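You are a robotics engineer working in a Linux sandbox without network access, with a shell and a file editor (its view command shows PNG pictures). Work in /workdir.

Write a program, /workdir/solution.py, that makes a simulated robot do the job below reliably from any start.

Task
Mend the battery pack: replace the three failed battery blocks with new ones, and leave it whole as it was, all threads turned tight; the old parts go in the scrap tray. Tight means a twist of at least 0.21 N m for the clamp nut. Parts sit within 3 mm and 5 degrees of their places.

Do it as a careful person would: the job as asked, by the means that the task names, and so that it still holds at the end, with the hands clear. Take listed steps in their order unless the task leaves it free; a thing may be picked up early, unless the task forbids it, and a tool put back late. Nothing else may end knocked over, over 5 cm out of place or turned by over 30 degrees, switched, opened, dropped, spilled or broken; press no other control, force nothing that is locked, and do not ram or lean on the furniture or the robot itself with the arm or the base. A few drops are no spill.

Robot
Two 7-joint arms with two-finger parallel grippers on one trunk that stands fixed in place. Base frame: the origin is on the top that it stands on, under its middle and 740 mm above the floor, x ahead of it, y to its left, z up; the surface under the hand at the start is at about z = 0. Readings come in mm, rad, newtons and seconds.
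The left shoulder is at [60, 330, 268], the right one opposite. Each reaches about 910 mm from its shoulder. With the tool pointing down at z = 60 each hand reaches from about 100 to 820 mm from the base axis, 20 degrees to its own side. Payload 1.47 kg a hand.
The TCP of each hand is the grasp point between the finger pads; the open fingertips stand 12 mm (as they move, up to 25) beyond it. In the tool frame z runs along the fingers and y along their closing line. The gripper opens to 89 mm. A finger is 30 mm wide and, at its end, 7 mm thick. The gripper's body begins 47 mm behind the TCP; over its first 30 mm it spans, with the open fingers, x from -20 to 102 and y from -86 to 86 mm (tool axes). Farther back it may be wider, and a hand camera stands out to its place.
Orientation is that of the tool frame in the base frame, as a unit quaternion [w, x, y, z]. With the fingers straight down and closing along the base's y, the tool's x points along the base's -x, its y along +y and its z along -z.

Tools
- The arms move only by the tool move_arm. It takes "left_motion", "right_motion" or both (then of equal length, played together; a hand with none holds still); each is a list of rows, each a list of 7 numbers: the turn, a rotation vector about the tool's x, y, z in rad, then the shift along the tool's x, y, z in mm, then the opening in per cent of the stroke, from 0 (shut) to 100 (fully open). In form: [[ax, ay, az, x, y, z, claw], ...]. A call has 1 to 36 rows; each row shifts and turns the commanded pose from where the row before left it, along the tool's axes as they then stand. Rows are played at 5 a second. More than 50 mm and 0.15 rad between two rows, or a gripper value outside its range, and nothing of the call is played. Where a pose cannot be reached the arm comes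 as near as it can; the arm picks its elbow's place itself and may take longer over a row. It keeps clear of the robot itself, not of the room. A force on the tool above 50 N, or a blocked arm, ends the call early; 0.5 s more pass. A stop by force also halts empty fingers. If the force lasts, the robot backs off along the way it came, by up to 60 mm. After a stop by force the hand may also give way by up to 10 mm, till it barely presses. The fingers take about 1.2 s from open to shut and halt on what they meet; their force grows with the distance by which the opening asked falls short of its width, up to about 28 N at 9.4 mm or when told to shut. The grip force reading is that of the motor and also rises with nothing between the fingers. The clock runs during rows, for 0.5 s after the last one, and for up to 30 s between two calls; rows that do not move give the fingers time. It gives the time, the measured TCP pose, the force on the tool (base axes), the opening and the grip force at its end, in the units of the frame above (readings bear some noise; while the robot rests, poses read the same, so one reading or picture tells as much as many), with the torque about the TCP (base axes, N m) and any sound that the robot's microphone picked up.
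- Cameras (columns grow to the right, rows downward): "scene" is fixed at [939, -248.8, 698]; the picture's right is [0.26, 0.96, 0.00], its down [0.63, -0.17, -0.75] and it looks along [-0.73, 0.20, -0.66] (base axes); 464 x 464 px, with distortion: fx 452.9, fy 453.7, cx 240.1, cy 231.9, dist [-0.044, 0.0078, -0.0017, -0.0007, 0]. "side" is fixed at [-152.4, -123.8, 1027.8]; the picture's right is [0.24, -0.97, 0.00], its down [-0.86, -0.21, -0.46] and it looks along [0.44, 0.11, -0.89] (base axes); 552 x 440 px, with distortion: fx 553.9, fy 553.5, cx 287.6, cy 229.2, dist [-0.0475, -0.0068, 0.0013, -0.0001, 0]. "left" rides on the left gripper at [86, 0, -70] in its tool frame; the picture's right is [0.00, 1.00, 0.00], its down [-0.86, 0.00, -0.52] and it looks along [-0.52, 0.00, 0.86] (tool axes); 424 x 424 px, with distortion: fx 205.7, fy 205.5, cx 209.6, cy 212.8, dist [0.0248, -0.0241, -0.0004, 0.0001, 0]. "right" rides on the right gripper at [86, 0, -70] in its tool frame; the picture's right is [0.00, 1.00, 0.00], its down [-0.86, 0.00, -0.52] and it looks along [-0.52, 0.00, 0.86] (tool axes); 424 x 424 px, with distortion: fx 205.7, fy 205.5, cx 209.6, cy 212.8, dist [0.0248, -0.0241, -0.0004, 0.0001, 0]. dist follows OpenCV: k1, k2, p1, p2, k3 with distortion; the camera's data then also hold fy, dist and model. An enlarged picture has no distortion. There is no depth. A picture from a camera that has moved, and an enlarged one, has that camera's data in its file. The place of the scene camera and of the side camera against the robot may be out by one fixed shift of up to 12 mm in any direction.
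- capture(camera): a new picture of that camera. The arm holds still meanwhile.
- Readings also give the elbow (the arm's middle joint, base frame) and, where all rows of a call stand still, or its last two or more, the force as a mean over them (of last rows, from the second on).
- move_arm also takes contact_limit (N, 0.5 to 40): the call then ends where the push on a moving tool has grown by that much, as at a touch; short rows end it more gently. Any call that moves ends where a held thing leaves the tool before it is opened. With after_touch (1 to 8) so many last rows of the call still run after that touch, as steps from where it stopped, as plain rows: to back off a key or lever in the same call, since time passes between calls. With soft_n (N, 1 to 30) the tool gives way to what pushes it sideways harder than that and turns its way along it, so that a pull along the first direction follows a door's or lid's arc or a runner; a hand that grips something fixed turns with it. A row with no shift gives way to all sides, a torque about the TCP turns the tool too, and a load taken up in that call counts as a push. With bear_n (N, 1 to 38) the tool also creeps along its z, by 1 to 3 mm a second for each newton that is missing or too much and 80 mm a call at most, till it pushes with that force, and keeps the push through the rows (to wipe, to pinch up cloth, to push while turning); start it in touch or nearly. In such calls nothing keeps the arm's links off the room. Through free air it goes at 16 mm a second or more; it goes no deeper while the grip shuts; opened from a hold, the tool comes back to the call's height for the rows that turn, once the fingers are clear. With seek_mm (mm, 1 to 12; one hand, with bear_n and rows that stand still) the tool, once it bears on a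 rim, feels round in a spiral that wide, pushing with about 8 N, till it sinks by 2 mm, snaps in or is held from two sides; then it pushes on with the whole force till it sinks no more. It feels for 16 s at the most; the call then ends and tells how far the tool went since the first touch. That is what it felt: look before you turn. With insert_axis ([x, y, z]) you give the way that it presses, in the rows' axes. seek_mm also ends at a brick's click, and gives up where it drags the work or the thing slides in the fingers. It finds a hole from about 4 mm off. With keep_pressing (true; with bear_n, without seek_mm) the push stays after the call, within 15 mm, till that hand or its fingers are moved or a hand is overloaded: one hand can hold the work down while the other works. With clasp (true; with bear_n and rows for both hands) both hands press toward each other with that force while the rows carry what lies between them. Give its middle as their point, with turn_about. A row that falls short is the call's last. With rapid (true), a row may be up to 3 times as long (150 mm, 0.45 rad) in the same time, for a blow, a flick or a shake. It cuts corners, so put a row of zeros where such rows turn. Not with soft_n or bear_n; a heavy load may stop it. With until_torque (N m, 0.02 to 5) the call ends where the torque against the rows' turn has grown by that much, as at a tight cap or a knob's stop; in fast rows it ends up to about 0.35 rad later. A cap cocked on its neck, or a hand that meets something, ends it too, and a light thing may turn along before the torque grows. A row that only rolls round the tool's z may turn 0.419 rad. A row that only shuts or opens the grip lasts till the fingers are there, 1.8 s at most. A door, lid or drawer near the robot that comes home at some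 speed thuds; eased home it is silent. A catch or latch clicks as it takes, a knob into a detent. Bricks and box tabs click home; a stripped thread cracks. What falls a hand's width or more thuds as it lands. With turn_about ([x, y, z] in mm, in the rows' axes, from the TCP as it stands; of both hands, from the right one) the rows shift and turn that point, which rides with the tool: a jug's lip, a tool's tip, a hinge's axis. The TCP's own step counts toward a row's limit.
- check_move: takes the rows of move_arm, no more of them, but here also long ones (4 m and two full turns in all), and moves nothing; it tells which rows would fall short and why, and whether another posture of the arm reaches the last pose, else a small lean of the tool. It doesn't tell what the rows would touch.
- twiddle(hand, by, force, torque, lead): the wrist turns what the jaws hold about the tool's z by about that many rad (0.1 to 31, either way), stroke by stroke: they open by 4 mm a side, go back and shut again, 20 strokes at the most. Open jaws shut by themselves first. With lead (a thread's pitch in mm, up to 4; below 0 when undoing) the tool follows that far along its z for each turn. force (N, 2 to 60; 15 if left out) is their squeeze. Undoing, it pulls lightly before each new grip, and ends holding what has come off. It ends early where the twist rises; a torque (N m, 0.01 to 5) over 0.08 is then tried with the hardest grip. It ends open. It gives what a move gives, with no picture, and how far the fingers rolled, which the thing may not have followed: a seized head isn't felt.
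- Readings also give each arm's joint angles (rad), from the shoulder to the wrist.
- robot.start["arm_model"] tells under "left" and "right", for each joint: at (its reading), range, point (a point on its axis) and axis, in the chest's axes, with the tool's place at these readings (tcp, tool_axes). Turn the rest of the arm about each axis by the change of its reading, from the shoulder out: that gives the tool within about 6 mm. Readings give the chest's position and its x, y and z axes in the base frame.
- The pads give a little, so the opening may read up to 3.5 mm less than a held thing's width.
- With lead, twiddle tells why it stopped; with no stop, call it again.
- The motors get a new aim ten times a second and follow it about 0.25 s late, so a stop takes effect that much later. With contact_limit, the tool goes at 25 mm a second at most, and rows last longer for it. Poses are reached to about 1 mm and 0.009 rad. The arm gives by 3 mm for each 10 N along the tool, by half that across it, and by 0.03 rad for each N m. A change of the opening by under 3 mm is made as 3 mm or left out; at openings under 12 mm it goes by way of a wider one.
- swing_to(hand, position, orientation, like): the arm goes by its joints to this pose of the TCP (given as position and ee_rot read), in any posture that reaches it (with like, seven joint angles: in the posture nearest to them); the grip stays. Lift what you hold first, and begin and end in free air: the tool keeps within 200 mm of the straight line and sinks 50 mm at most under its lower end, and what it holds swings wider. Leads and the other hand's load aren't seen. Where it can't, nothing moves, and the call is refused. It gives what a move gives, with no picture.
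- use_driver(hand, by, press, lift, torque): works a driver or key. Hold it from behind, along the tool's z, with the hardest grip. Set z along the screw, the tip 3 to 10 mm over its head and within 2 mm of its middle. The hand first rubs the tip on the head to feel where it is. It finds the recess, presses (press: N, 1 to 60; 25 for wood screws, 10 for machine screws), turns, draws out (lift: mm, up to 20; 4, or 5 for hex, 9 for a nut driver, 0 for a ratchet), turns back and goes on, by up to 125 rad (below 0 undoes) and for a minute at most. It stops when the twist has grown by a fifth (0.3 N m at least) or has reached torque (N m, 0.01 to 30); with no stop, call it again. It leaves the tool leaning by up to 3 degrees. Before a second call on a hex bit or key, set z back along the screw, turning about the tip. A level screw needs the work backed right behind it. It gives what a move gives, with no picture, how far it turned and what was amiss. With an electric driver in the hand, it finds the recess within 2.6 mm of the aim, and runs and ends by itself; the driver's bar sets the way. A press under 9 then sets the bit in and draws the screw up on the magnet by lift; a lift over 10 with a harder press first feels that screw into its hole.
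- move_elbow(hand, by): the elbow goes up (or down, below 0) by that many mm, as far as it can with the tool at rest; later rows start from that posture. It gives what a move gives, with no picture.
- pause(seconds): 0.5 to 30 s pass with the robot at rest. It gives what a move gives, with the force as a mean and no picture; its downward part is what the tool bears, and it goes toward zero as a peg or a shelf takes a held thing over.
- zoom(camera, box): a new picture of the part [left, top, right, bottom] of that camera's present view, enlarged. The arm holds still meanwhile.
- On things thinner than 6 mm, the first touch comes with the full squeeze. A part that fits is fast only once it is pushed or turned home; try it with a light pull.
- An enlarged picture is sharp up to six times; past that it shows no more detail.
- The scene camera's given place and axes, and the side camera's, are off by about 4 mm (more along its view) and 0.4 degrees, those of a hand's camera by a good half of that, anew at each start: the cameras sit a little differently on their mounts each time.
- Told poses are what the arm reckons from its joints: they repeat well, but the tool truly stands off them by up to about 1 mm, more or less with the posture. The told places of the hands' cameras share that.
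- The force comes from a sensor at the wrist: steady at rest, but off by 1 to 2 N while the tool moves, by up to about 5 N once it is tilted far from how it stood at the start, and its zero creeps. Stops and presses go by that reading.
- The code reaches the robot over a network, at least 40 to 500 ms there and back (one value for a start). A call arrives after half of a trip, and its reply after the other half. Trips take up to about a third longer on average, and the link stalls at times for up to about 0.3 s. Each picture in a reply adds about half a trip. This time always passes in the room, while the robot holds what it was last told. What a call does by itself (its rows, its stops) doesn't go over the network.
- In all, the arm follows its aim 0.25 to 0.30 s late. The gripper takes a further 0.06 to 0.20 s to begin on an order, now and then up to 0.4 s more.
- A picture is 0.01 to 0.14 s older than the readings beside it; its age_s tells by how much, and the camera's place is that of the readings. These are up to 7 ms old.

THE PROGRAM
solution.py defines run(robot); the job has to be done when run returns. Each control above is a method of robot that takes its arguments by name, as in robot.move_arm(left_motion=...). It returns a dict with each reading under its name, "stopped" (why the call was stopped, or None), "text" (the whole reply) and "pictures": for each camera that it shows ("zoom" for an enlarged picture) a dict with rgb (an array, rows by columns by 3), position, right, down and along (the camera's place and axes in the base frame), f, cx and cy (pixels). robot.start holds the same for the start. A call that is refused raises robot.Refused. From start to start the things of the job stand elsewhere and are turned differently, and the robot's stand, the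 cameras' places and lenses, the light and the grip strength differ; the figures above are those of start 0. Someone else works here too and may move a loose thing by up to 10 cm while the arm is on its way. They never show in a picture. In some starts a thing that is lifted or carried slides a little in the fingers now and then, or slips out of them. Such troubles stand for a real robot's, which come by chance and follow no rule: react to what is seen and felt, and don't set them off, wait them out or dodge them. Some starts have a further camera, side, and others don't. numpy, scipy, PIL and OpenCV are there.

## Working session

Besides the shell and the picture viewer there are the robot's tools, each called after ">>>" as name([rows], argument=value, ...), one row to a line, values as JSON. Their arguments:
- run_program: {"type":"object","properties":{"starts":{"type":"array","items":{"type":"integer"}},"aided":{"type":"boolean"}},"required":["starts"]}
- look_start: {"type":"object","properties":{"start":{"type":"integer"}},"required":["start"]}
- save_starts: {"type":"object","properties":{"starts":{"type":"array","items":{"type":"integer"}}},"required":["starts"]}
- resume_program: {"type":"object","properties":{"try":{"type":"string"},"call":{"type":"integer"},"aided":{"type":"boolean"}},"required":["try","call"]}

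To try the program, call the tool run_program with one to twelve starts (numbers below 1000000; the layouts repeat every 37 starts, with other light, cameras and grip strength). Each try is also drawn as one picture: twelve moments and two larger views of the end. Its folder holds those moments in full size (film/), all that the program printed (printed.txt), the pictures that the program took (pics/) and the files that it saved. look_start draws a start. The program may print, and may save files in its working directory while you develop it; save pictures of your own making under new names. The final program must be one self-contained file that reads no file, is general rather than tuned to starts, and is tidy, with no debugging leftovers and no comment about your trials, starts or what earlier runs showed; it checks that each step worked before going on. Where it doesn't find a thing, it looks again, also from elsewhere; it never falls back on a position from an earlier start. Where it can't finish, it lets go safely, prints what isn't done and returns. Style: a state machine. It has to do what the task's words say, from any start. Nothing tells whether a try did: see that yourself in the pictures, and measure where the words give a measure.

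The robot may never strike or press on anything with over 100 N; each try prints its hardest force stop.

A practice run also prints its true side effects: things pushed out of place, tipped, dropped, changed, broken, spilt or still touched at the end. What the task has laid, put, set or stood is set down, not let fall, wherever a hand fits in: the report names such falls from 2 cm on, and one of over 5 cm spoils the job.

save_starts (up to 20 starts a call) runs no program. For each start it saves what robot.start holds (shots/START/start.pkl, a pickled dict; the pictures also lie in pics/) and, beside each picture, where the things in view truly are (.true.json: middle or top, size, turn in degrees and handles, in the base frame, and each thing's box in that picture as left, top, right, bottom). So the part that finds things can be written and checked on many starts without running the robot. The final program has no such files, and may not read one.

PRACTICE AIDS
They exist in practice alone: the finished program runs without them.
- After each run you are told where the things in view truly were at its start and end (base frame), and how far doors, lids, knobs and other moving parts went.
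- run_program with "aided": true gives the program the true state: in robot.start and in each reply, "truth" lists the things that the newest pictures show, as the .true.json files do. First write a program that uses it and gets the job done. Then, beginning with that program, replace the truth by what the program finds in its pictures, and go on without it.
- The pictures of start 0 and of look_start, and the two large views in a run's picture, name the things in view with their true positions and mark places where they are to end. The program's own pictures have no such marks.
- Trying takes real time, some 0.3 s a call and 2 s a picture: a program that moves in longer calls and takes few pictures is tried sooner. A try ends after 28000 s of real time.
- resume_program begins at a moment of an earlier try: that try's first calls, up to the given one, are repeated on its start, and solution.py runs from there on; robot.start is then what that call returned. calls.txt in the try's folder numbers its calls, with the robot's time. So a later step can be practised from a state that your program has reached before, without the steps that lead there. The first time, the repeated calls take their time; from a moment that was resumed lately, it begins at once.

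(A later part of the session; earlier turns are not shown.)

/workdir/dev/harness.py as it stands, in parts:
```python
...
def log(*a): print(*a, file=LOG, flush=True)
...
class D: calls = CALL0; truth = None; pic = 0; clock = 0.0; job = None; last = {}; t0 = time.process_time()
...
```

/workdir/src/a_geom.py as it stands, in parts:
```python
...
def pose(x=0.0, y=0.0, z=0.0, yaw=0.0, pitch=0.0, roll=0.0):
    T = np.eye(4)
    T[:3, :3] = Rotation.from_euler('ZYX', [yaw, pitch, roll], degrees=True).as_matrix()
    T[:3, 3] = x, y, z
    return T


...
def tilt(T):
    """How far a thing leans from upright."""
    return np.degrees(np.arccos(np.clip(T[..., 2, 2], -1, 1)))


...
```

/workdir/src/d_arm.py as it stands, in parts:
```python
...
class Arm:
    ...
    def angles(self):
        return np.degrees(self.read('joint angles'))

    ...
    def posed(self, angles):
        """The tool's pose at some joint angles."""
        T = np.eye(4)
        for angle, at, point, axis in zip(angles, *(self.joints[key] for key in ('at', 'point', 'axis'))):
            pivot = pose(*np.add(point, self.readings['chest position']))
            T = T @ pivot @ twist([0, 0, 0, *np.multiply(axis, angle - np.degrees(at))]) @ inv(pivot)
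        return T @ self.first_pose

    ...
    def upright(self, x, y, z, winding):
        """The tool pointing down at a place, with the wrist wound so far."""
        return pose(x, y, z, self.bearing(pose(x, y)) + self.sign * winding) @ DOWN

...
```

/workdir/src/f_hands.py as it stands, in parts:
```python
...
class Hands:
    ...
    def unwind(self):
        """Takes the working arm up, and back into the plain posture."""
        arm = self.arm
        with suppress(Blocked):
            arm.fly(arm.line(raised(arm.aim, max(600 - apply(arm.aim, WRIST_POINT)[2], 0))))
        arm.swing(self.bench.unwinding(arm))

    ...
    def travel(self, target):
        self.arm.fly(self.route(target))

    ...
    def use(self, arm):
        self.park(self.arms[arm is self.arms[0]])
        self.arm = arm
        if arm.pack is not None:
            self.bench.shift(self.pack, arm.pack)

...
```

```bash
cd /workdir && cat build.py dev/harness.py dev/sum.sh dev/drop.py dev/x11.py
```

```text
import sys,glob,argparse
ap=argparse.ArgumentParser(); ap.add_argument('--dev',action='store_true'); ap.add_argument('--resume'); ap.add_argument('--stop',default=''); ap.add_argument('--extra'); a=ap.parse_args()
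s=''.join(open(f).read() for f in sorted(glob.glob('/workdir/src/*.py')))
if a.dev:
    call=int(a.resume.split('_')[-1][:-4]) if a.resume else 0
    s+=f"\nRESUME={('/workdir/'+a.resume) if a.resume else None!r}; CALL0={call}; STOP={a.stop.split(',') if a.stop else None!r}\n"+open('/workdir/dev/harness.py').read()
    if a.extra: s+='\n'+open(a.extra).read()
compile(s,'solution.py','exec'); open('/workdir/solution.py','w').write(s); print(len(s.splitlines()),'lines')

# ======== dev harness (not part of the final program)
import pickle, os, sys, time, traceback
np.set_printoptions(precision=2, suppress=True, linewidth=220)
LOG = open('log.txt', 'w')
def log(*a): print(*a, file=LOG, flush=True)
gauge_model = cache(gauge_model); GAUGE = gauge_model(True, True); GAUGE0 = gauge_model(False, False); GAUGE1 = gauge_model(True, False); GAUGE2 = gauge_model(False, True)
MODELS = {k: v for k, v in globals().items() if isinstance(v, Model)}
def mname(m): return next((k for k, v in MODELS.items() if v is m), 'JOINED')
TRUE_NAME = {'NEW_BLOCK': 'battery block', 'FAILED_BLOCK': 'failed battery block', 'RED_BAR': 'red bus bar', 'BLACK_BAR': 'black bus bar',
             'CLAMP_BAR': 'clamp bar', 'NUT': 'clamp nut', 'TRAY': 'scrap tray', 'GAUGE': 'clamp bar'}
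class D: calls = CALL0; truth = None; pic = 0; clock = 0.0; job = None; last = {}; t0 = time.process_time()
def yawp(T): return np.r_[T[:3, 3], heading(T)]
def who(k):
    names = []
    f = sys._getframe(k)
    while f is not None and len(names) < 2:
        if not f.f_code.co_name.startswith('<') and f.f_code.co_name not in ('g', 'w'): names.append(f.f_code.co_name)
        f = f.f_back
    return '/'.join(names[::-1])
class Proxy:
    def __init__(s, r): s.r = r; s.start = r.start; s.Refused = r.Refused
    def __getattr__(s, name):
        f = getattr(s.r, name)
        def call(**kw):
            D.calls += 1
            cpu = time.process_time() - D.t0
            if cpu > 2.5: log(f'   CPU {cpu:.1f}')
            try: r = f(**kw)
            except Exception as e: log('REFUSED', name, e); raise
            finally: D.t0 = time.process_time()
            if r.get('truth') is not None and name in ('capture', 'zoom'): D.truth = r['truth']
            if name == 'move_arm':
                h = 'left' if 'left_motion' in kw else 'right'; rows = np.array(kw[h + '_motion']); D.clock = r['clock']; D.last = r
                ex = [l.replace('the force on the tool changed by as much as was asked; the commanded pose now lies on the row\'s line, as far along as the tool got', 'touch')[:170] for l in r['text'].split('\n') if not l.startswith(('left_', 'right_', 'chest', 'clock', 'stops so')) and 'joints allow' not in l]
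                q = r[h + '_ee_rot']; R = Rotation.from_quat([*q[1:], q[0]]).as_matrix(); o = {k: v for k, v in kw.items() if 'motion' not in k}
                log(f"{D.calls} {r['clock']:.1f} {h[0]} {who(3)} n{len(rows)} {list(o.values()) or ''} p{r[h+'_position']} y{np.degrees(np.arctan2(-R[0,1],R[1,1])):.1f} j{np.degrees(r[h+'_joint angles'][6]):.0f}",
                    f"F{np.round(r.get(h+'_mean force', r[h+'_ft_force']),1)} T{r[h+'_ft_torque'][2]} w{r[h+'_width']}", *ex)
            elif name in ('move_elbow', 'swing_to'):
                h = kw['hand']; log(f"{D.calls} {r['clock']:.1f} {h[0]} POSTURE {name} {who(3)} p{r[h+'_position']} j{np.degrees(r[h+'_joint angles']).round()} e{r[h+'_elbow']}")
            elif name == 'check_move' and 'fall short' in r['text']: log(D.calls, 'check', r['text'][:200])
            return r
        return call
def true_of(model, T):
    n = TRUE_NAME.get(mname(model))
    c = apply(T, (0, 0, 80) if model is GAUGE else model.centre)
    ts = [t for t in D.truth or [] if t['name'] == n and 'centre' in t]
    if not ts: return ''
    t = min(ts, key=lambda t: np.linalg.norm(np.array(t['centre']) - c))
    e = c - t['centre']; yw = t['yaw'] + (90 if 'block' in n or model is GAUGE or model is TRAY else 0)
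    return f"err{e} dyaw{0 if model is NUT else wrap(heading(T) - yw, 360 if model is NEW_BLOCK else 180):.1f} tilt{t.get('tilt')}"
_View = View.__init__
def view_init(s, picture, mount=np.eye(4), cover=()):
    _View(s, picture, mount, cover); D.pic += 1; s.n = D.pic
    p = {k: v for k, v in picture.items() if k != 'rgb'}; p['png'] = cv2.imencode('.png', picture['rgb'])[1]
    os.makedirs('v', exist_ok=True)
    a = D.job.arm if D.job else None
    s.saved = dict(pic=p, mount=mount, cover=list(cover), truth=D.truth, tool=a and a.pose, width=a and a.width, side=a and a.side)
    pickle.dump(s.saved, open(f'v/{D.pic:03d}.pkl', 'wb'))
View.__init__ = view_init
_expect = View.expect
def expect(s, things, table):
    s.saved.update(things=[(mname(m), T) for m, T in things], table=table); pickle.dump(s.saved, open(f'v/{s.n:03d}.pkl', 'wb'))
    return _expect(s, things, table)
View.expect = expect
FITS = []
def keep(**k): FITS.append(k); pickle.dump(FITS, open('fits.pkl', 'wb'))
_fit = fit
def fit(views, model, T, spread, *a, **k):
    r = _fit(views, model, T, spread, *a, **k)
    log(f"   FIT {who(2)} v{views[0].n} {mname(model)} q{r[2]:.2f} d{untwist(inv(T) @ r[0])}", true_of(model, r[0]), f"mount{untwist(r[1])}" if 'GAUGE' in mname(model) else '', f"at{yawp(r[0] @ pose(z=PIN_TOP))}" if 'GAUGE' in mname(model) else '')
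    keep(who=who(2), views=[v.n for v in views], model=mname(model), prior=T, spread=spread, args=a, result=r[0], q=r[2])
    return r
_detect = detect
def detect(views, model, *a, **k):
    r = _detect(views, model, *a, **k)
    log(f"   DETECT v{views[0].n} {mname(model)}", [(round(float(s), 2), *np.round(yawp(T)[[0, 1, 3]]).astype(int).tolist()) for s, T in r[:5]])
    return r
_likeness = likeness
def likeness(views, model, T):
    r = _likeness(views, model, T)
    log(f"   LIKE {who(2)} v{[v.n for v in views]} {mname(model)} at{apply(T, model.centre)} tilt{tilt(T):.0f} match{r[0]:.2f} gain{r[1]:.2f}", true_of(model, T))
    keep(who=who(2), views=[v.n for v in views], model=mname(model), result=T, q=r[0])
    return r
def after(cls, name, note):
    f = getattr(cls, name)
    def w(*a, **k):
        r = f(*a, **k); log('   ' + name.upper(), note(r, *a)); return r
    setattr(cls, name, w)
after(Job, 'settle', lambda r, s, part, T: f'{part.name} {part.place} {yawp(part.pose)} tilt {tilt(T):.0f} {true_of(part.model, T)}')
after(Hands, 'see_load', lambda r, s: f'{untwist(s.arm.held @ s.arm.grip.pose)}')
after(Hands, 'feel_load', lambda r, s, *a: f'{untwist(s.arm.held @ s.arm.grip.pose)}')
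after(Bench, 'chart', lambda r, s, *a: f'top {s.top.ravel()} leaflet {[yawp(T) for m, T in s.fixtures[5:]]}')
after(Job, 'make_room', lambda r, s, *a: [(p.name, p.arm.side, np.round(yawp(p.spot)).tolist()) for p in s.parts if p.spot is not None])
after(Hands, 'bring_over', lambda r, s, *a: f'{yawp(r)} tilt {tilt(r):.0f}')
after(Hands, 'touch', lambda r, *a: f'{r:.1f}')
_close_in = Hands.close_in
def close_in(s, part):
    g = s.arm.grip; T = part.pose @ g.pose
    log(f"   GRIP {s.arm.side} {part.name} {part.place} cost{g.cost:.0f} width{g.width:.1f} open{s.arm.opening} steps{g.rests[0][0]} tool{yawp(T)} lean{180 - tilt(T):.0f} wind{s.arm.winding(T):.0f}")
    return _close_in(s, part)
Hands.close_in = close_in
CLASSES = (Job, Arm, Part, Bench, View, Grip)
class P(pickle.Pickler):
    def persistent_id(s, o):
        if isinstance(o, Proxy): return 'robot'
        if isinstance(o, Model): return mname(o)
        if isinstance(o, type) and o in CLASSES: return o.__name__
class U(pickle.Unpickler):
    def persistent_load(s, k): return D.robot if k == 'robot' else globals()[k]
def wrap_state(name):
    f = getattr(Job, name)
    def g(s, subject):
        if sys._getframe(1).f_code.co_name == 'run':
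            log(f"=== {name} {getattr(subject, 'name', getattr(subject, 'side', ''))} call {D.calls} t {D.clock:.0f}")
            P(open(f'state_{D.calls}.pkl', 'wb')).dump(s)
            if STOP and name in STOP: raise KeyboardInterrupt
        try: return f(s, subject)
        except Trouble as e: log('!!! TROUBLE', name, e); raise
    setattr(Job, name, g)
for st in State:
    if st.name not in ('FINISH', 'DONE'): wrap_state(st.name.lower())
def run(robot):
    D.robot = Proxy(robot); D.truth = robot.start.get('truth')
    D.job = job = U(open(RESUME, 'rb')).load() if RESUME else Job(D.robot)
    for arm in job.arms:
        for k, v in dict(barred=[], popped=False).items(): arm.__dict__.setdefault(k, v)
        if not hasattr(arm, 'joints'):
            first = U(open(os.path.dirname(RESUME).replace('034_start12', '025_start12') + '/state_0.pkl', 'rb')).load().arms[arm.side == 'right']
            arm.joints, arm.first_pose = first.readings['arm_model'][arm.side], first.pose
    if RESUME and len(job.bench.fixtures) == 4:
        job.bench.fixtures[3:3] = [(WALL, pose(350, side * (max(side * edge, 540) + 120 + WALL.half[1]))) for side, edge in zip((-1, 1), job.bench.top[:, 1])]
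    try:
        if 'experiment' in globals(): experiment(job)
        else: job.run(robot.Refused)
    except KeyboardInterrupt: print('stopped')
    except Exception: log(traceback.format_exc()); print(traceback.format_exc()[-600:])
    print(f'clock {D.clock:.0f} calls {D.calls}')
#!/bin/bash
# compact digest of a run's log
for r in "$@"; do echo "#### $r"; awk '
/^===/{printf "\n%s %s %s [%s t%s]", $2, $3=="call"?"":$3, ($4=="call"||$3=="call")?"":$4, $(NF-2), $NF; next}
/TROUBLE|Traceback|Error|REFUSED/{printf "\n   %s", substr($0,1,150); next}
/GAUGE/ && !/d\[.*mount.*xx/{for(i=1;i<=NF;i++) if($i~/^q0|^q1/) q=$i; if(match($0,/at\[.*\]/)) printf " %s %s", q, substr($0,RSTART,RLENGTH); next}
/SETTLE|TOUCH/{s=$0; gsub(/ +/," ",s); printf " %s", substr(s,1,110); next}
/_LOAD/{s=$0; gsub(/[\[\]]/," ",s); split(s,a," +"); printf " z%s", a[5]; next}
/GRIP/ && !/cost0 /{s=$0; gsub(/ +/," ",s); printf " {%s}", s; next}
/insert\/advance/{printf " I"; next}
/drag\//{printf " DRAG"; next}
/heard/{match($0,/heard: [a-z]+/); printf " <%s>", substr($0,RSTART+7,RLENGTH-7)}
/wring\/turn|turn\/spin n1 /{for(i=1;i<=NF;i++) if($i~/^T-?0/) printf " %d", 100*substr($i,2)}
/ check /{printf " chk"}
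END{print ""}' runs/$r/log.txt; done
# dev only: lets go of the load at random on the way, to practise the recoveries
DROP_P, DROP_MAX = 0.45, 9
_travel = Hands.travel
def travel(s, target):
    arm = s.arm
    if not hasattr(D, 'rng'): D.rng = np.random.default_rng(int(abs(D.robot.start['left_position'][0]) * 10) + CALL0); D.drops = 0
    if arm.load is not None and arm.grip.cost == 0 and D.drops < DROP_MAX and np.linalg.norm((arm.aim - target)[:2, 3]) > 60 and D.rng.random() < DROP_P:
        D.drops += 1
        path = s.bench.route(arm, target); k = int(D.rng.integers(max(len(path) - 1, 1)))
        if k > 30: arm.play(path[:k - 3]); path = path[k - 3:]; k = 3
        path = (path + [path[-1]] * 4)[:k + 4]
        rows = arm.rows(path)
        for r in rows[max(k - 1, 0):]: r[6] = 60
        arm.readings = arm.robot.move_arm(**{arm.side + '_motion': rows}); arm.aim, arm.landings = arm.pose, 0
        part = arm.unload('astray'); part.lost = part.fell = True
        arm.set_fingers(0)
        raise Slip(f'INJECTED drop of the {part.name} at {path[k][:3, 3]}')
    return _travel(s, target)
Hands.travel = travel
def experiment(job):
    R = D.robot
    b = job.bench
    on = ((b.floor[..., :2] > b.top[0] + 15) & (b.floor[..., :2] < b.top[1] - 15)).all(-1)
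    b.bare = b.CELL * distance_transform_edt(on) / 2
    for p in job.parts: p.spot = None
    for arm in job.arms[::-1]:
        job.use(arm)
        for x, y, yaw, roll in ((540, 330, 90, 52), (520, 360, 70, 50), (540, 300, 110, 50)):
            Ts = [pose(x, arm.sign * y, 150, yaw) @ pose(roll=k * roll) @ DOWN for k in (1, -1)]
            T = max(Ts, key=lambda T: T[0, 2])
            try:
                job.travel(T); log('LEAN', arm.angles.round())
                arm.fly(job.bench.route(arm, arm.upright(400, arm.sign * 420, 300, 120))); log('BACK', arm.angles.round())
            except Trouble as e: log('XT', e, arm.angles.round())
            job.travel(arm.upright(400, arm.sign * 300, 300, 200)); log('THEN', arm.angles.round())
    def truth(part, u=None):
        job.arm.look(None)
        t = [t for t in D.truth if t['name'] == part.name]
        if not t: R.capture(camera='scene'); t = [t for t in D.truth if t['name'] == part.name]
        t = t[0]; log('TRUE', part.name, t['centre'], t['yaw'], t.get('tilt'))
        Ts = [pose(*t['centre'], t['yaw']) @ pose(roll=k * (t.get('tilt') or 0)) @ pose(*-part.model.centre) for k in (1, -1)]
        part.pose = max(Ts, key=lambda T: T[:3, 2] @ u); part.place = 'astray'; part.lost = False
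        return tilt(part.pose)
    def cycle(part, grips, width, roll, slide, extra, push):
        arm = job.arm
        def rests_of(g): return [(0.5, T) for T in (part.model.stance(pose(roll=k * roll)) for k in (1, -1)) if (T @ g)[2, 2] < -0.5]
        g = min(grips, key=lambda g: abs(arm.winding(part.pose @ g) - 180)); rests = rests_of(g)
        arm.grip = Grip(g, width, 20, rests[:1]); arm.opening = width + 14
        job.approach(part.pose @ g)
        job.advance(part.pose @ g, 2.5); job.squeeze(part); arm.hold(part, part.pose); job.rise()
        spot = job.bring_over(s for r in rests for _, s in job.bench.free_spots(arm, part, r[1], inv(arm.held)))
        goal = spot @ inv(arm.held)
        away = -goal[:3, 2] * (1, 1, 0); away /= np.linalg.norm(away)
        job.advance(goal, SLIDE, overshoot=6)
        log(f'TOUCH above {(arm.pose - goal)[2, 3]:.1f} lean {180 - tilt(arm.pose):.0f} F {arm.read("ft_force")}')
        arm.unload('astray')
        if push: arm.play([raised(arm.aim, -push)])
        arm.opening = arm.width + extra
        slid = pose(*(slide * away)) @ arm.aim
        arm.play(arm.line(slid, 2) + arm.line(raised(slid, 30), 6, slid))
        job.rise()
        return spot[:3, 2] * (1, 1, 0)
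    part = job.bus_bars[0]; job.use(part.arm)
    a = truth(part, part.pose[:3, 1])
    for depth, roll, extra, push in 3 * ((9, 47, 2.6, 1.0), (7, 42, 3.0, 0.5), (9, 52, 2.2, 1.2)):
        for k in range(2):
            if a < 20:
                grips = [pose(z=24 - 8 + 25, yaw=k) @ DOWN for k in (0, 180)]
                a = truth(part, cycle(part, grips, 14, 54, 26, 8, 0))
        if a < 20 or a > 130: return
        up = np.sign(part.pose[2, 1])
        grips = [pose(0, up * (8 - depth + fingertip(24)), 12) @ pose(roll=90 * up) @ pose(yaw=k) for k in (0, 180)]
        log(f'RIGHT depth {depth} roll {roll} extra {extra} push {push}')
        a = truth(part, cycle(part, grips, 24, roll, 16, extra, push))
```

```bash
cd /workdir && cat dev/post.py; python dev/post.py 034_start12 | tail -30; ls runs/034_start12 | head -50; grep -n "POSTURE\|TROUBLE" runs/034_start12/log.txt | head -20
```

```text
import sys,glob,re,pickle,numpy as np
np.set_printoptions(precision=0,suppress=True,linewidth=200)
class Any:
    def __init__(s,*a,**k): pass
    def __new__(c,*a,**k): return object.__new__(c)
class U(pickle.Unpickler):
    def persistent_load(s,k): return type(k,(Any,),{}) if k in('Job','Arm','Part','Bench','View','Grip') else k
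    def find_class(s,m,n):
        try: return super().find_class(m,n)
        except Exception: return Any
for r in sys.argv[1:]:
    print(r)
    fs=sorted(glob.glob(f'runs/{r}/state_*.pkl'),key=lambda f:int(re.findall(r'(\d+)\.pkl',f)[0]))
    for f in fs[:45]:
        j=U(open(f,'rb')).load(); rd=max((a.readings for a in j.arms),key=lambda r:r['clock'])
        print(f.split('_')[-1][:-4].rjust(4),*[f"{s[0]} p{np.array(rd[s+'_position'])} j{np.degrees(rd[s+'_joint angles'])} e{np.array(rd[s+'_elbow'])} |" for s in('left','right')])
 274 l p[240. 200. 380.] j[ 103.  -63.  -28.  127.  -27.  111. -101.] e[137. 560. 441.] | r p[ 330. -492.  378.] j[  73.  -33.  -67.   97.  149.  -95. -174.] e[  65. -481.  525.] |
 276 l p[240. 200. 380.] j[ 103.  -63.  -28.  127.  -27.  111. -101.] e[137. 560. 441.] | r p[ 330. -493.  379.] j[  73.  -32.  -68.   97.  150.  -95. -176.] e[  66. -477.  527.] |
 278 l p[240. 200. 380.] j[ 103.  -63.  -28.  127.  -27.  111. -101.] e[137. 560. 441.] | r p[ 330. -495.  378.] j[  73.  -32.  -68.   97.  150.  -95. -175.] e[  65. -478.  526.] |
 280 l p[240. 200. 380.] j[ 103.  -63.  -28.  127.  -27.  111. -101.] e[137. 560. 441.] | r p[ 330. -496.  379.] j[  73.  -32.  -69.   96.  150.  -95. -175.] e[  66. -477.  527.] |
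 283 l p[240. 200. 380.] j[ 103.  -63.  -28.  127.  -27.  111. -101.] e[137. 560. 441.] | r p[ 330. -498.  379.] j[  73.  -32.  -69.   96.  150.  -95. -175.] e[  66. -478.  526.] |
 298 l p[240. 200. 380.] j[  27.  -48.    5.  130.    4.   98. -150.] e[-107.  408.  502.] | r p[ 328. -494.  378.] j[  72.  -32.  -68.   97.  150.  -95. -175.] e[  64. -478.  526.] |
 300 l p[240. 200. 380.] j[  27.  -48.    5.  130.    4.   98. -150.] e[-107.  408.  502.] | r p[ 329. -495.  378.] j[  73.  -32.  -68.   97.  150.  -95. -175.] e[  65. -478.  526.] |
 302 l p[240. 200. 380.] j[  27.  -48.    5.  130.    4.   98. -150.] e[-107.  408.  502.] | r p[ 329. -494.  380.] j[  73.  -32.  -68.   97.  150.  -95. -175.] e[  66. -478.  526.] |
 305 l p[240. 200. 380.] j[  27.  -48.    5.  130.    4.   98. -150.] e[-107.  408.  502.] | r p[ 330. -499.  378.] j[  73.  -32.  -69.   96.  149.  -95. -175.] e[  66. -479.  526.] |
 318 l p[240. 200. 380.] j[  27.  -48.    5.  130.    4.   98. -149.] e[-107.  408.  502.] | r p[ 330. -499.  378.] j[  73.  -32.  -69.   96.  149.  -95. -175.] e[  66. -479.  526.] |
 321 l p[240. 200. 380.] j[  27.  -48.    5.  130.    4.   98. -149.] e[-107.  408.  502.] | r p[ 330. -499.  378.] j[  73.  -32.  -69.   96.  149.  -95. -175.] e[  66. -479.  526.] |
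 334 l p[240. 200. 380.] j[  27.  -48.    5.  130.    4.   98. -149.] e[-106.  408.  502.] | r p[ 329. -496.  379.] j[  73.  -32.  -68.   96.  150.  -95. -175.] e[  66. -479.  526.] |
 337 l p[240. 200. 380.] j[  27.  -48.    5.  130.    4.   98. -149.] e[-106.  408.  502.] | r p[ 330. -497.  378.] j[  73.  -32.  -69.   96.  149.  -95. -175.] e[  66. -479.  526.] |
 350 l p[240. 200. 380.] j[  26.  -48.    5.  130.    4.   98. -150.] e[-107.  408.  502.] | r p[ 329. -494.  379.] j[  73.  -33.  -68.   97.  150.  -95. -175.] e[  65. -479.  526.] |
 352 l p[240. 200. 380.] j[  26.  -48.    5.  130.    4.   98. -150.] e[-107.  408.  502.] | r p[ 329. -496.  379.] j[  73.  -33.  -68.   97.  149.  -95. -175.] e[  66. -479.  525.] |
 354 l p[240. 200. 380.] j[  26.  -48.    5.  130.    4.   98. -150.] e[-107.  408.  502.] | r p[ 329. -497.  379.] j[  73.  -32.  -68.   96.  149.  -95. -174.] e[  65. -479.  525.] |
 357 l p[240. 200. 380.] j[  26.  -48.    5.  130.    4.   98. -150.] e[-107.  408.  502.] | r p[ 330. -497.  378.] j[  73.  -33.  -69.   96.  149.  -95. -174.] e[  66. -480.  525.] |
 370 l p[240. 201. 380.] j[  26.  -48.    5.  130.    4.   98. -150.] e[-106.  407.  502.] | r p[ 329. -495.  378.] j[  72.  -32.  -68.   97.  150.  -95. -175.] e[  65. -476.  527.] |
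 383 l p[330. 500. 380.] j[ -10.  -31.  -15.  120.   -8.   91. -111.] e[-49. 325. 545.] | r p[ 471. -309.  136.] j[-47. -23.  58. 157. 168.  20. -58.] e[  31. -233.  548.] |
 412 l p[330. 500. 380.] j[ -10.  -31.  -15.  120.   -8.   91. -111.] e[-49. 326. 545.] | r p[ 537. -355.  210.] j[ 20.   3. -23. 117.   1.  60. 119.] e[ 125. -329.  559.] |
 421 l p[330. 500. 380.] j[ -10.  -31.  -16.  120.   -8.   91. -111.] e[-49. 326. 545.] | r p[ 554. -311.  129.] j[ 25.   5. -23. 134.   2.  28.  91.] e[ 136. -317.  556.] |
 426 l p[330. 500. 380.] j[ -10.  -31.  -16.  120.   -8.   91. -111.] e[-49. 326. 545.] | r p[ 450. -378.  118.] j[ 26.   2. -16. 139. -46.  57.  42.] e[ 120. -316.  559.] |
 451 l p[330. 500. 380.] j[ -10.  -31.  -16.  120.   -8.   91. -111.] e[-49. 326. 545.] | r p[ 415. -401.  210.] j[  10.  -21.  -20.  140.   -8.   60. -143.] e[   6. -358.  559.] |
 467 l p[330. 500. 380.] j[ -10.  -31.  -16.  120.   -8.   91. -111.] e[-49. 326. 545.] | r p[ 499. -377.  128.] j[ 15.  17.   3. 124. -56.  74.  52.] e[ 189. -293.  533.] |
 492 l p[330. 500. 380.] j[ -10.  -31.  -16.  120.   -8.   91. -111.] e[-49. 326. 545.] | r p[ 469. -469.  210.] j[  -2.   -6.  -17.  127.   -2.   59. -148.] e[  78. -346.  565.] |
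 508 l p[330. 500. 380.] j[ -10.  -31.  -16.  120.   -8.   91. -111.] e[-49. 326. 545.] | r p[ 501. -436.  128.] j[ 26.  15. -18. 128. -58.  65.  48.] e[ 180. -289.  537.] |
 534 l p[330. 500. 380.] j[ -10.  -31.  -16.  120.   -8.   91. -111.] e[-49. 326. 545.] | r p[ 468. -423.  210.] j[  27.  -11.  -38.  129.   -8.   59. -144.] e[  61. -365.  564.] |
 563 l p[322. 264. 210.] j[  46.  -46.  -28.  154.  -21.   70. -131.] e[-46. 476. 505.] | r p[ 330. -500.  380.] j[   2.  -34.  -23.  119.  -13.   92. -106.] e[ -61. -356.  539.] |
 577 l p[330. 500. 380.] j[ -11.  -31.  -15.  119.   -7.   91. -112.] e[-48. 323. 546.] | r p[ 617. -458.  129.] j[-37.  16.  27. 126. -99.  26.  68.] e[ 176. -387.  536.] |
 582 l p[330. 500. 380.] j[ -11.  -31.  -15.  119.   -7.   91. -112.] e[-48. 323. 546.] | r p[ 563. -431.  117.] j[ -45.   11.   26.  133. -103.    4.   76.] e[ 147. -385.  547.] |
calls.txt
film
film.png
fits.pkl
log.txt
pics
printed.txt
solution.py
state_189.pkl
state_216.pkl
state_235.pkl
state_250.pkl
state_252.pkl
state_254.pkl
state_256.pkl
state_258.pkl
state_260.pkl
state_262.pkl
state_264.pkl
state_266.pkl
state_268.pkl
state_270.pkl
state_272.pkl
state_274.pkl
state_276.pkl
state_278.pkl
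state_280.pkl
state_283.pkl
state_298.pkl
state_300.pkl
state_302.pkl
state_305.pkl
state_318.pkl
state_321.pkl
state_334.pkl
state_337.pkl
state_350.pkl
state_352.pkl
state_354.pkl
state_357.pkl
state_370.pkl
state_383.pkl
state_412.pkl
state_421.pkl
state_426.pkl
state_451.pkl
state_467.pkl
state_492.pkl
state_508.pkl
state_534.pkl
2:181 358.4 r POSTURE move_elbow can_go/route p[330.5, -499.6, 380.7] j[ -4. -32. -19. 119. -10.  91.  -8.] e[-56.0, -340.0, 542.1]
16:194 382.1 l POSTURE move_elbow can_go/route p[210.5, 54.0, 299.6] j[ 45. -33.  12. 134.   7.  78. 113.] e[-30.1, 406.1, 540.8]
27:204 395.4 l POSTURE move_elbow can_go/route p[209.5, 54.4, 299.9] j[  77.  -34.  -12.  135.   -7.   78. -143.] e[44.2, 448.2, 541.0]
37:218 414.0 l POSTURE move_elbow park/rest p[330.6, 498.9, 379.3] j[ -8. -31. -17. 120.  -8.  91. 130.] e[-51.3, 328.8, 544.0]
57:236 447.3 r POSTURE move_elbow can_go/route p[480.9, -309.7, 129.4] j[ 132.  -18. -123.  170.   17.  -60.   73.] e[172.0, -387.9, 538.1]
59:238 452.8 r POSTURE move_elbow route/rest p[330.0, -499.7, 379.6] j[ 61. -12. -81.  93. 168. -89. -74.] e[80.9, -399.9, 557.0]
61:240 453.9 r POSTURE move_elbow can_go/route p[330.0, -499.6, 379.6] j[ 62. -12. -80.  93. 168. -89. -74.] e[81.2, -400.7, 556.0]
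63:242 455.0 r POSTURE move_elbow can_go/route p[330.0, -499.5, 379.6] j[ 62. -12. -80.  93. 168. -89. -74.] e[81.2, -400.7, 556.0]
65:244 456.1 r POSTURE move_elbow can_go/route p[330.0, -499.5, 379.6] j[ 62. -12. -80.  93. 168. -89. -74.] e[81.2, -400.7, 556.0]
69:249 467.9 r POSTURE move_elbow travel/route p[330.0, -499.6, 379.6] j[ 62. -12. -80.  93. 168. -89. -74.] e[81.2, -400.7, 556.0]
71:!!! TROUBLE search the right arm did not get there
75:!!! TROUBLE recover the right arm did not get there
79:!!! TROUBLE recover the right arm did not get there
83:!!! TROUBLE recover the right arm did not get there
87:!!! TROUBLE recover the right arm did not get there
91:!!! TROUBLE recover the right arm did not get there
95:!!! TROUBLE recover the right arm did not get there
99:!!! TROUBLE recover the right arm did not get there
103:!!! TROUBLE recover the right arm did not get there
107:!!! TROUBLE recover the right arm did not get there
```

```bash
cd /workdir && cat > dev/x12.py <<'EOF'
def experiment(job):
    R = D.robot
    for arm in job.arms[::-1]:
        job.use(arm)
        for j in ([73, -32, -68, 97, 150, -95, -170], [62, -12, -80, 93, 168, -89, -74], [132, -18, -123, 150, 17, -40, 73], [-47, -23, 58, 137, 168, 20, -58], [-45, 11, 26, 113, -103, 4, 76]):
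            try:
                j = np.array(j, float); T = arm.posed(j); log('GOAL', j, T[:3, 3], 180 - tilt(T))
                x, y, z, w = Rotation.from_matrix(T[:3, :3]).as_quat().tolist()
                if T[2, 3] < 200: continue
                arm.readings = R.swing_to(hand=arm.side, position=T[:3, 3].tolist(), orientation=[w, x, y, z], like=np.radians(j).tolist())
                arm.aim = arm.pose
                log('THERE', arm.angles.round(), arm.contorted)
                job.unwind(); log('UNWOUND', arm.angles.round(), arm.pose[:3, 3], 180 - tilt(arm.pose), arm.contorted)
                job.travel(arm.upright(400, arm.sign * 300, 300, 200)); log('THEN', arm.angles.round())
            except (Trouble, R.Refused) as e: log('XT', e, arm.angles.round())
EOF
python build.py --dev --extra dev/x12.py
```

```text
2106 lines
```

>>> run_program(starts=[12], aided=true)

```text
start 12: the program ran to its end; ended at 113 s after 54 calls; force stops 0; side effects: none; picture: runs/036_start12/film.png
truly, at the start (base frame, mm): battery block middle [195.0, 310.0, 33.0], turned -27.0 degrees; battery block middle [315.0, 103.0, 39.0], turned -90.0 degrees; battery block middle [86.0, 124.0, 33.0], turned -156.0 degrees; battery block middle [315.0, 19.0, 39.0], turned -90.0 degrees; battery block middle [315.0, -23.0, 39.0], turned -90.0 degrees; battery block middle [380.0, 272.0, 33.0], turned -78.0 degrees; clamp bar middle [315.0, 40.0, 80.0], turned -90.0 degrees; red bus bar middle [353.0, 40.0, 84.0], turned -90.0 degrees; black bus bar middle [277.0, 40.0, 84.0], turned -90.0 degrees; clamp nut middle [315.0, 180.0, 91.0], turned -90.0 degrees; clamp nut middle [315.0, -100.0, 91.0], turned -90.0 degrees; failed battery block middle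 [315.0, 145.0, 39.0], turned -90.0 degrees; failed battery block middle [315.0, 61.0, 39.0], turned -90.0 degrees; failed battery block middle [315.0, -65.0, 39.0], turned -90.0 degrees; scrap tray top [295.0, -290.0, 4.0], turned -90.0 degrees; scrap tray middle [295.0, -290.0, 20.0], turned -90.0 degrees
truly, at the end (base frame, mm): battery block middle [195.0, 310.0, 33.0], turned -27.0 degrees; battery block middle [315.0, 103.0, 39.0], turned -90.0 degrees; battery block middle [86.0, 124.0, 33.0], turned -156.0 degrees; battery block middle [315.0, 19.0, 39.0], turned -90.0 degrees; battery block middle [315.0, -23.0, 39.0], turned -90.0 degrees; battery block middle [380.0, 272.0, 33.0], turned -78.0 degrees; clamp bar middle [315.0, 40.0, 80.0], turned -90.0 degrees; red bus bar middle [353.0, 40.0, 84.0], turned -90.0 degrees; black bus bar middle [277.0, 40.0, 84.0], turned -90.0 degrees; clamp nut middle [315.0, 180.0, 91.0], turned -90.0 degrees; clamp nut middle [315.0, -100.0, 91.0], turned -90.0 degrees; failed battery block middle [315.0, 145.0, 39.0], turned -90.0 degrees; failed battery block middle [315.0, 61.0, 39.0], turned -90.0 degrees; failed battery block middle [315.0, -65.0, 39.0], turned -90.0 degrees; scrap tray top [295.0, -290.0, 4.0], turned -90.0 degrees; leaflet middle [587.0, 102.0, 133.0], turned -87.0 degrees
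clock 113 calls 54
```

```bash
cd /workdir && cut -c1-200 runs/036_start12/log.txt | grep -v "move_elbow" | head -90
```

```text
2 4.4 l travel/fly n13  p[330.6, 499.7, 380.2] y92.3 j-101 F[0.  0.  0.3] T0.0 w88.8
GOAL [  73.  -32.  -68.   97.  150.  -95. -170.] [ 328.79 -491.94  378.59] 0.5899498479060412
4 10.4 r POSTURE swing_to _run_code/run p[328.7, -491.8, 378.4] j[  73.  -31.  -68.   97.  150.  -95. -171.] e[66.0, -474.9, 528.0]
THERE [  73.  -31.  -68.   97.  150.  -95. -171.] True
5 12.1 r POSTURE swing_to experiment/unwind p[472.1, -631.4, 463.2] j[  57.  -31.  -56.  102.  115.  -54. -132.] e[27.1, -460.0, 533.0]
6 14.0 r POSTURE swing_to experiment/unwind p[553.5, -575.3, 665.3] j[ 38. -31. -41. 108.  71.  -7. -85.] e[-12.1, -429.9, 538.9]
7 15.7 r POSTURE swing_to experiment/unwind p[544.2, -387.6, 608.0] j[ 19. -31. -27. 113.  37.  39. -47.] e[-37.2, -388.9, 543.1]
8 17.4 r POSTURE swing_to experiment/unwind p[414.2, -398.6, 410.9] j[  3. -31. -14. 118.   2.  81.  -9.] e[-47.0, -348.1, 544.9]
9 18.4 r POSTURE swing_to experiment/unwind p[367.3, -425.8, 385.9] j[ -2. -31. -11. 119.  -5.  90.  -1.] e[-47.2, -337.1, 545.9]
UNWOUND [ -2. -31. -11. 119.  -5.  90.  -1.] [ 367.3 -425.8  385.9] 1.6039388894823503 False
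10 20.4 r travel/fly n7  p[399.7, -299.0, 299.9] y164.9 j19 F[ 0.4  0.2 -0.1] T0.0 w88.8
THEN [  2. -27.   3. 130.   1.  77.  19.]
GOAL [ 62. -12. -80.  93. 168. -89. -74.] [ 332.06 -497.05  379.96] 0.16735324337375346
11 24.9 r POSTURE swing_to _run_code/run p[332.5, -496.5, 380.0] j[ 64. -14. -79.  93. 165. -89. -71.] e[78.9, -410.1, 554.1]
THERE [ 64. -14. -79.  93. 165. -89. -71.] True
12 26.6 r POSTURE swing_to experiment/unwind p[462.6, -681.7, 449.9] j[ 49. -19. -63.  99. 123. -45. -54.] e[49.0, -415.0, 553.2]
13 28.3 r POSTURE swing_to experiment/unwind p[572.1, -612.0, 621.6] j[ 31. -23. -45. 106.  79.   1. -35.] e[13.2, -401.9, 552.9]
14 30.0 r POSTURE swing_to experiment/unwind p[553.6, -407.5, 559.5] j[ 16. -27. -28. 113.  37.  45. -18.] e[-21.1, -379.2, 550.0]
15 31.7 r POSTURE swing_to experiment/unwind p[366.5, -425.3, 386.3] j[ -0. -31. -12. 119.  -6.  90.  -0.] e[-49.0, -339.9, 545.0]
UNWOUND [ -0. -31. -12. 119.  -6.  90.  -0.] [ 366.5 -425.3  386.3] 1.718489348832236 False
16 33.7 r travel/fly n7  p[399.9, -299.6, 299.6] y164.9 j19 F[0.5 0.  0.3] T-0.01 w88.8
THEN [  3. -27.   1. 131.   1.  76.  19.]
GOAL [ 132.  -18. -123.  150.   17.  -40.   73.] [ 596.26 -299.2   177.  ] 57.16011889133463
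GOAL [-47. -23.  58. 137. 168.  20. -58.] [ 585.43 -234.38  298.51] 74.7049246577499
17 37.7 r POSTURE swing_to _run_code/run p[585.0, -234.5, 298.5] j[-48. -24.  59. 137. 167.  20. -56.] e[31.0, -229.1, 547.1]
THERE [-48. -24.  59. 137. 167.  20. -56.] True
18 39.7 r unwind/fly n6  p[585.4, -233.7, 534.6] y92.4 j-45 F[-0.3  0.1  0.2] T-0.03 w88.8
19 41.4 r POSTURE swing_to experiment/unwind p[606.5, -250.8, 655.0] j[ 21. -19.  -8. 107.  94.  10. -32.] e[18.0, -354.0, 561.9]
20 43.1 r POSTURE swing_to experiment/unwind p[549.1, -237.0, 569.0] j[ 11. -25. -10. 113.  48.  47. -17.] e[-13.0, -354.0, 556.1]
21 44.8 r POSTURE swing_to experiment/unwind p[417.6, -373.6, 407.5] j[  2. -30. -11. 118.   5.  81.  -3.] e[-41.0, -344.0, 547.9]
22 45.8 r POSTURE swing_to experiment/unwind p[367.0, -425.8, 386.4] j[ -1. -31. -12. 119.  -6.  90.  -1.] e[-47.0, -338.9, 545.9]
UNWOUND [ -1. -31. -12. 119.  -6.  90.  -1.] [ 367.  -425.8  386.4] 1.507042335134372 False
23 47.8 r travel/fly n7  p[400.1, -299.7, 299.0] y165.1 j19 F[0.4 0.1 0.2] T0.0 w88.8
THEN [  3. -27.   2. 131.   1.  76.  19.]
GOAL [ -45.   11.   26.  113. -103.    4.   76.] [ 678.24 -488.6   283.2 ] 57.82591156581893
24 50.7 r POSTURE swing_to _run_code/run p[678.1, -488.6, 282.6] j[ -44.   11.   25.  113. -103.    4.   76.] e[149.0, -384.9, 547.1]
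THERE [ -44.   11.   25.  113. -103.    4.   76.] True
25 53.0 r unwind/fly n5  p[678.5, -490.2, 468.6] y172.4 j-5 F[0.4 0.3 0. ] T-0.08 w88.8
26 55.5 r POSTURE swing_to experiment/unwind p[510.4, -465.2, 415.1] j[-17. -20.   4. 115. -10.  61.  -2.] e[14.2, -312.1, 562.0]
27 56.9 r POSTURE swing_to experiment/unwind p[367.0, -425.4, 385.8] j[ -1. -31. -11. 120.  -6.  89.  -0.] e[-48.9, -339.0, 545.0]
UNWOUND [ -1. -31. -11. 120.  -6.  89.  -0.] [ 367.  -425.4  385.8] 1.836942946056979 False
28 58.9 r travel/fly n7  p[400.4, -299.5, 300.1] y164.7 j19 F[ 0.5 -0.3 -0.3] T0.0 w88.8
THEN [  3. -26.   2. 130.   1.  77.  19.]
29 61.1 r travel/fly n8  p[329.5, -500.4, 380.4] y127.5 j28 F[-0.1 -0.2  0.4] T-0.01 w88.8
GOAL [  73.  -32.  -68.   97.  150.  -95. -170.] [329.16 491.91 378.74] 0.6099494584238982
30 66.3 l POSTURE swing_to _run_code/run p[329.5, 491.7, 379.0] j[  73.  -31.  -69.   97.  151.  -95. -171.] e[67.0, 473.9, 527.9]
THERE [  73.  -31.  -69.   97.  151.  -95. -171.] True
31 68.0 l POSTURE swing_to experiment/unwind p[472.5, 631.2, 463.9] j[  57.  -32.  -56.  102.  115.  -54. -132.] e[27.1, 461.1, 533.1]
32 69.9 l POSTURE swing_to experiment/unwind p[553.1, 575.8, 665.6] j[ 38. -31. -41. 108.  74.  -7. -87.] e[-10.9, 428.9, 540.0]
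33 71.6 l POSTURE swing_to experiment/unwind p[545.0, 387.9, 608.3] j[ 20. -31. -27. 113.  38.  39. -47.] e[-35.9, 390.1, 543.1]
34 73.2 l POSTURE swing_to experiment/unwind p[414.7, 398.8, 412.2] j[  3. -31. -14. 118.   2.  81.  -9.] e[-46.9, 349.1, 544.9]
35 74.2 l POSTURE swing_to experiment/unwind p[366.7, 425.3, 386.6] j[ -1. -31. -11. 119.  -6.  90.  -1.] e[-48.0, 338.1, 545.0]
UNWOUND [ -1. -31. -11. 119.  -6.  90.  -1.] [366.7 425.3 386.6] 1.7224592263102068 False
36 76.2 l travel/fly n7  p[400.8, 299.8, 299.8] y-164.7 j19 F[-0.2  0.2 -0.3] T0.01 w88.8
THEN [  2. -27.   2. 130.   1.  77.  19.]
GOAL [ 62. -12. -80.  93. 168. -89. -74.] [331.88 497.36 380.1 ] 0.21110639080336568
37 80.6 l POSTURE swing_to _run_code/run p[331.5, 497.2, 380.0] j[ 64. -14. -79.  93. 165. -89. -71.] e[78.0, 409.0, 554.1]
THERE [ 64. -14. -79.  93. 165. -89. -71.] True
38 82.4 l POSTURE swing_to experiment/unwind p[461.0, 683.5, 451.2] j[ 49. -19. -63.  99. 123. -45. -54.] e[48.0, 415.1, 553.1]
39 84.1 l POSTURE swing_to experiment/unwind p[572.0, 611.9, 621.7] j[ 31. -23. -45. 106.  80.   0. -35.] e[13.2, 402.3, 553.0]
40 85.8 l POSTURE swing_to experiment/unwind p[553.6, 408.6, 560.4] j[ 15. -27. -28. 113.  37.  45. -18.] e[-21.0, 378.0, 550.0]
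41 87.5 l POSTURE swing_to experiment/unwind p[366.8, 425.6, 386.1] j[ -0. -31. -12. 119.  -6.  90.  -0.] e[-48.0, 340.1, 544.9]
UNWOUND [ -0. -31. -12. 119.  -6.  90.  -0.] [366.8 425.6 386.1] 1.6039388894823503 False
42 89.5 l travel/fly n7  p[400.8, 299.4, 300.1] y-165.1 j19 F[-0.2  0.4  0.1] T0.0 w88.8
THEN [  3. -27.   1. 130.   1.  76.  19.]
GOAL [ 132.  -18. -123.  150.   17.  -40.   73.] [596.01 299.49 177.12] 57.17850704460683
GOAL [-47. -23.  58. 137. 168.  20. -58.] [585.2  234.9  298.63] 74.72503601969787
43 93.5 l POSTURE swing_to _run_code/run p[584.9, 234.8, 298.8] j[-49. -24.  60. 137. 167.  20. -56.] e[30.0, 228.0, 546.1]
THERE [-49. -24.  60. 137. 167.  20. -56.] True
44 95.3 l unwind/fly n6  p[585.6, 236.3, 533.8] y-91.9 j-41 F[ 0.6 -0.2  1.3] T0.06 w88.8
45 97.1 l POSTURE swing_to experiment/unwind p[606.2, 247.7, 650.1] j[ 24. -20. -10. 108.  90.  10. -28.] e[17.9, 358.9, 561.1]
46 98.8 l POSTURE swing_to experiment/unwind p[548.3, 236.1, 563.8] j[ 13. -25. -11. 113.  46.  47. -15.] e[-12.9, 357.9, 555.0]
47 100.7 l POSTURE swing_to experiment/unwind p[401.2, 392.0, 398.9] j[  1. -30. -12. 118.   1.  84.  -2.] e[-43.0, 341.9, 547.0]
48 101.6 l POSTURE swing_to experiment/unwind p[367.3, 425.7, 386.7] j[ -2. -31. -11. 119.  -5.  90.  -1.] e[-46.9, 336.1, 545.9]
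UNWOUND [ -2. -31. -11. 119.  -5.  90.  -1.] [367.3 425.7 386.7] 1.7219867317882063 False
49 103.6 l travel/fly n7  p[399.8, 298.8, 299.5] y-165.4 j19 F[-0.1  0.3  0.1] T0.01 w88.8
THEN [  2. -27.   2. 130.   1.  77.  19.]
GOAL [ -45.   11.   26.  113. -103.    4.   76.] [678.25 488.54 283.65] 57.851996157262974
50 106.5 l POSTURE swing_to _run_code/run p[678.7, 489.0, 283.8] j[ -41.   11.   22.  113. -103.    3.   76.] e[150.1, 382.9, 547.1]
THERE [ -41.   11.   22.  113. -103.    3.   76.] True
51 108.1 l unwind/fly n5  p[677.8, 488.0, 467.4] y-172.4 j-4 F[0.4 0.1 1.1] T0.06 w88.8
52 109.8 l POSTURE swing_to experiment/unwind p[509.6, 464.7, 415.3] j[-17. -20.   4. 115. -10.  61.  -1.] e[13.0, 312.1, 561.1]
53 111.2 l POSTURE swing_to experiment/unwind p[366.9, 425.4, 387.1] j[ -1. -31. -11. 119.  -6.  90.  -0.] e[-48.0, 339.0, 545.0]
UNWOUND [ -1. -31. -11. 119.  -6.  90.  -0.] [366.9 425.4 387.1] 1.8330363735167055 False
54 113.2 l travel/fly n7  p[400.0, 299.7, 299.3] y-164.9 j19 F[-0.1  0.3  0.2] T0.01 w88.8
THEN [  3. -27.   2. 130.   1.  77.  19.]
```

```bash
cd /workdir && python build.py --dev
```

```text
2090 lines
```

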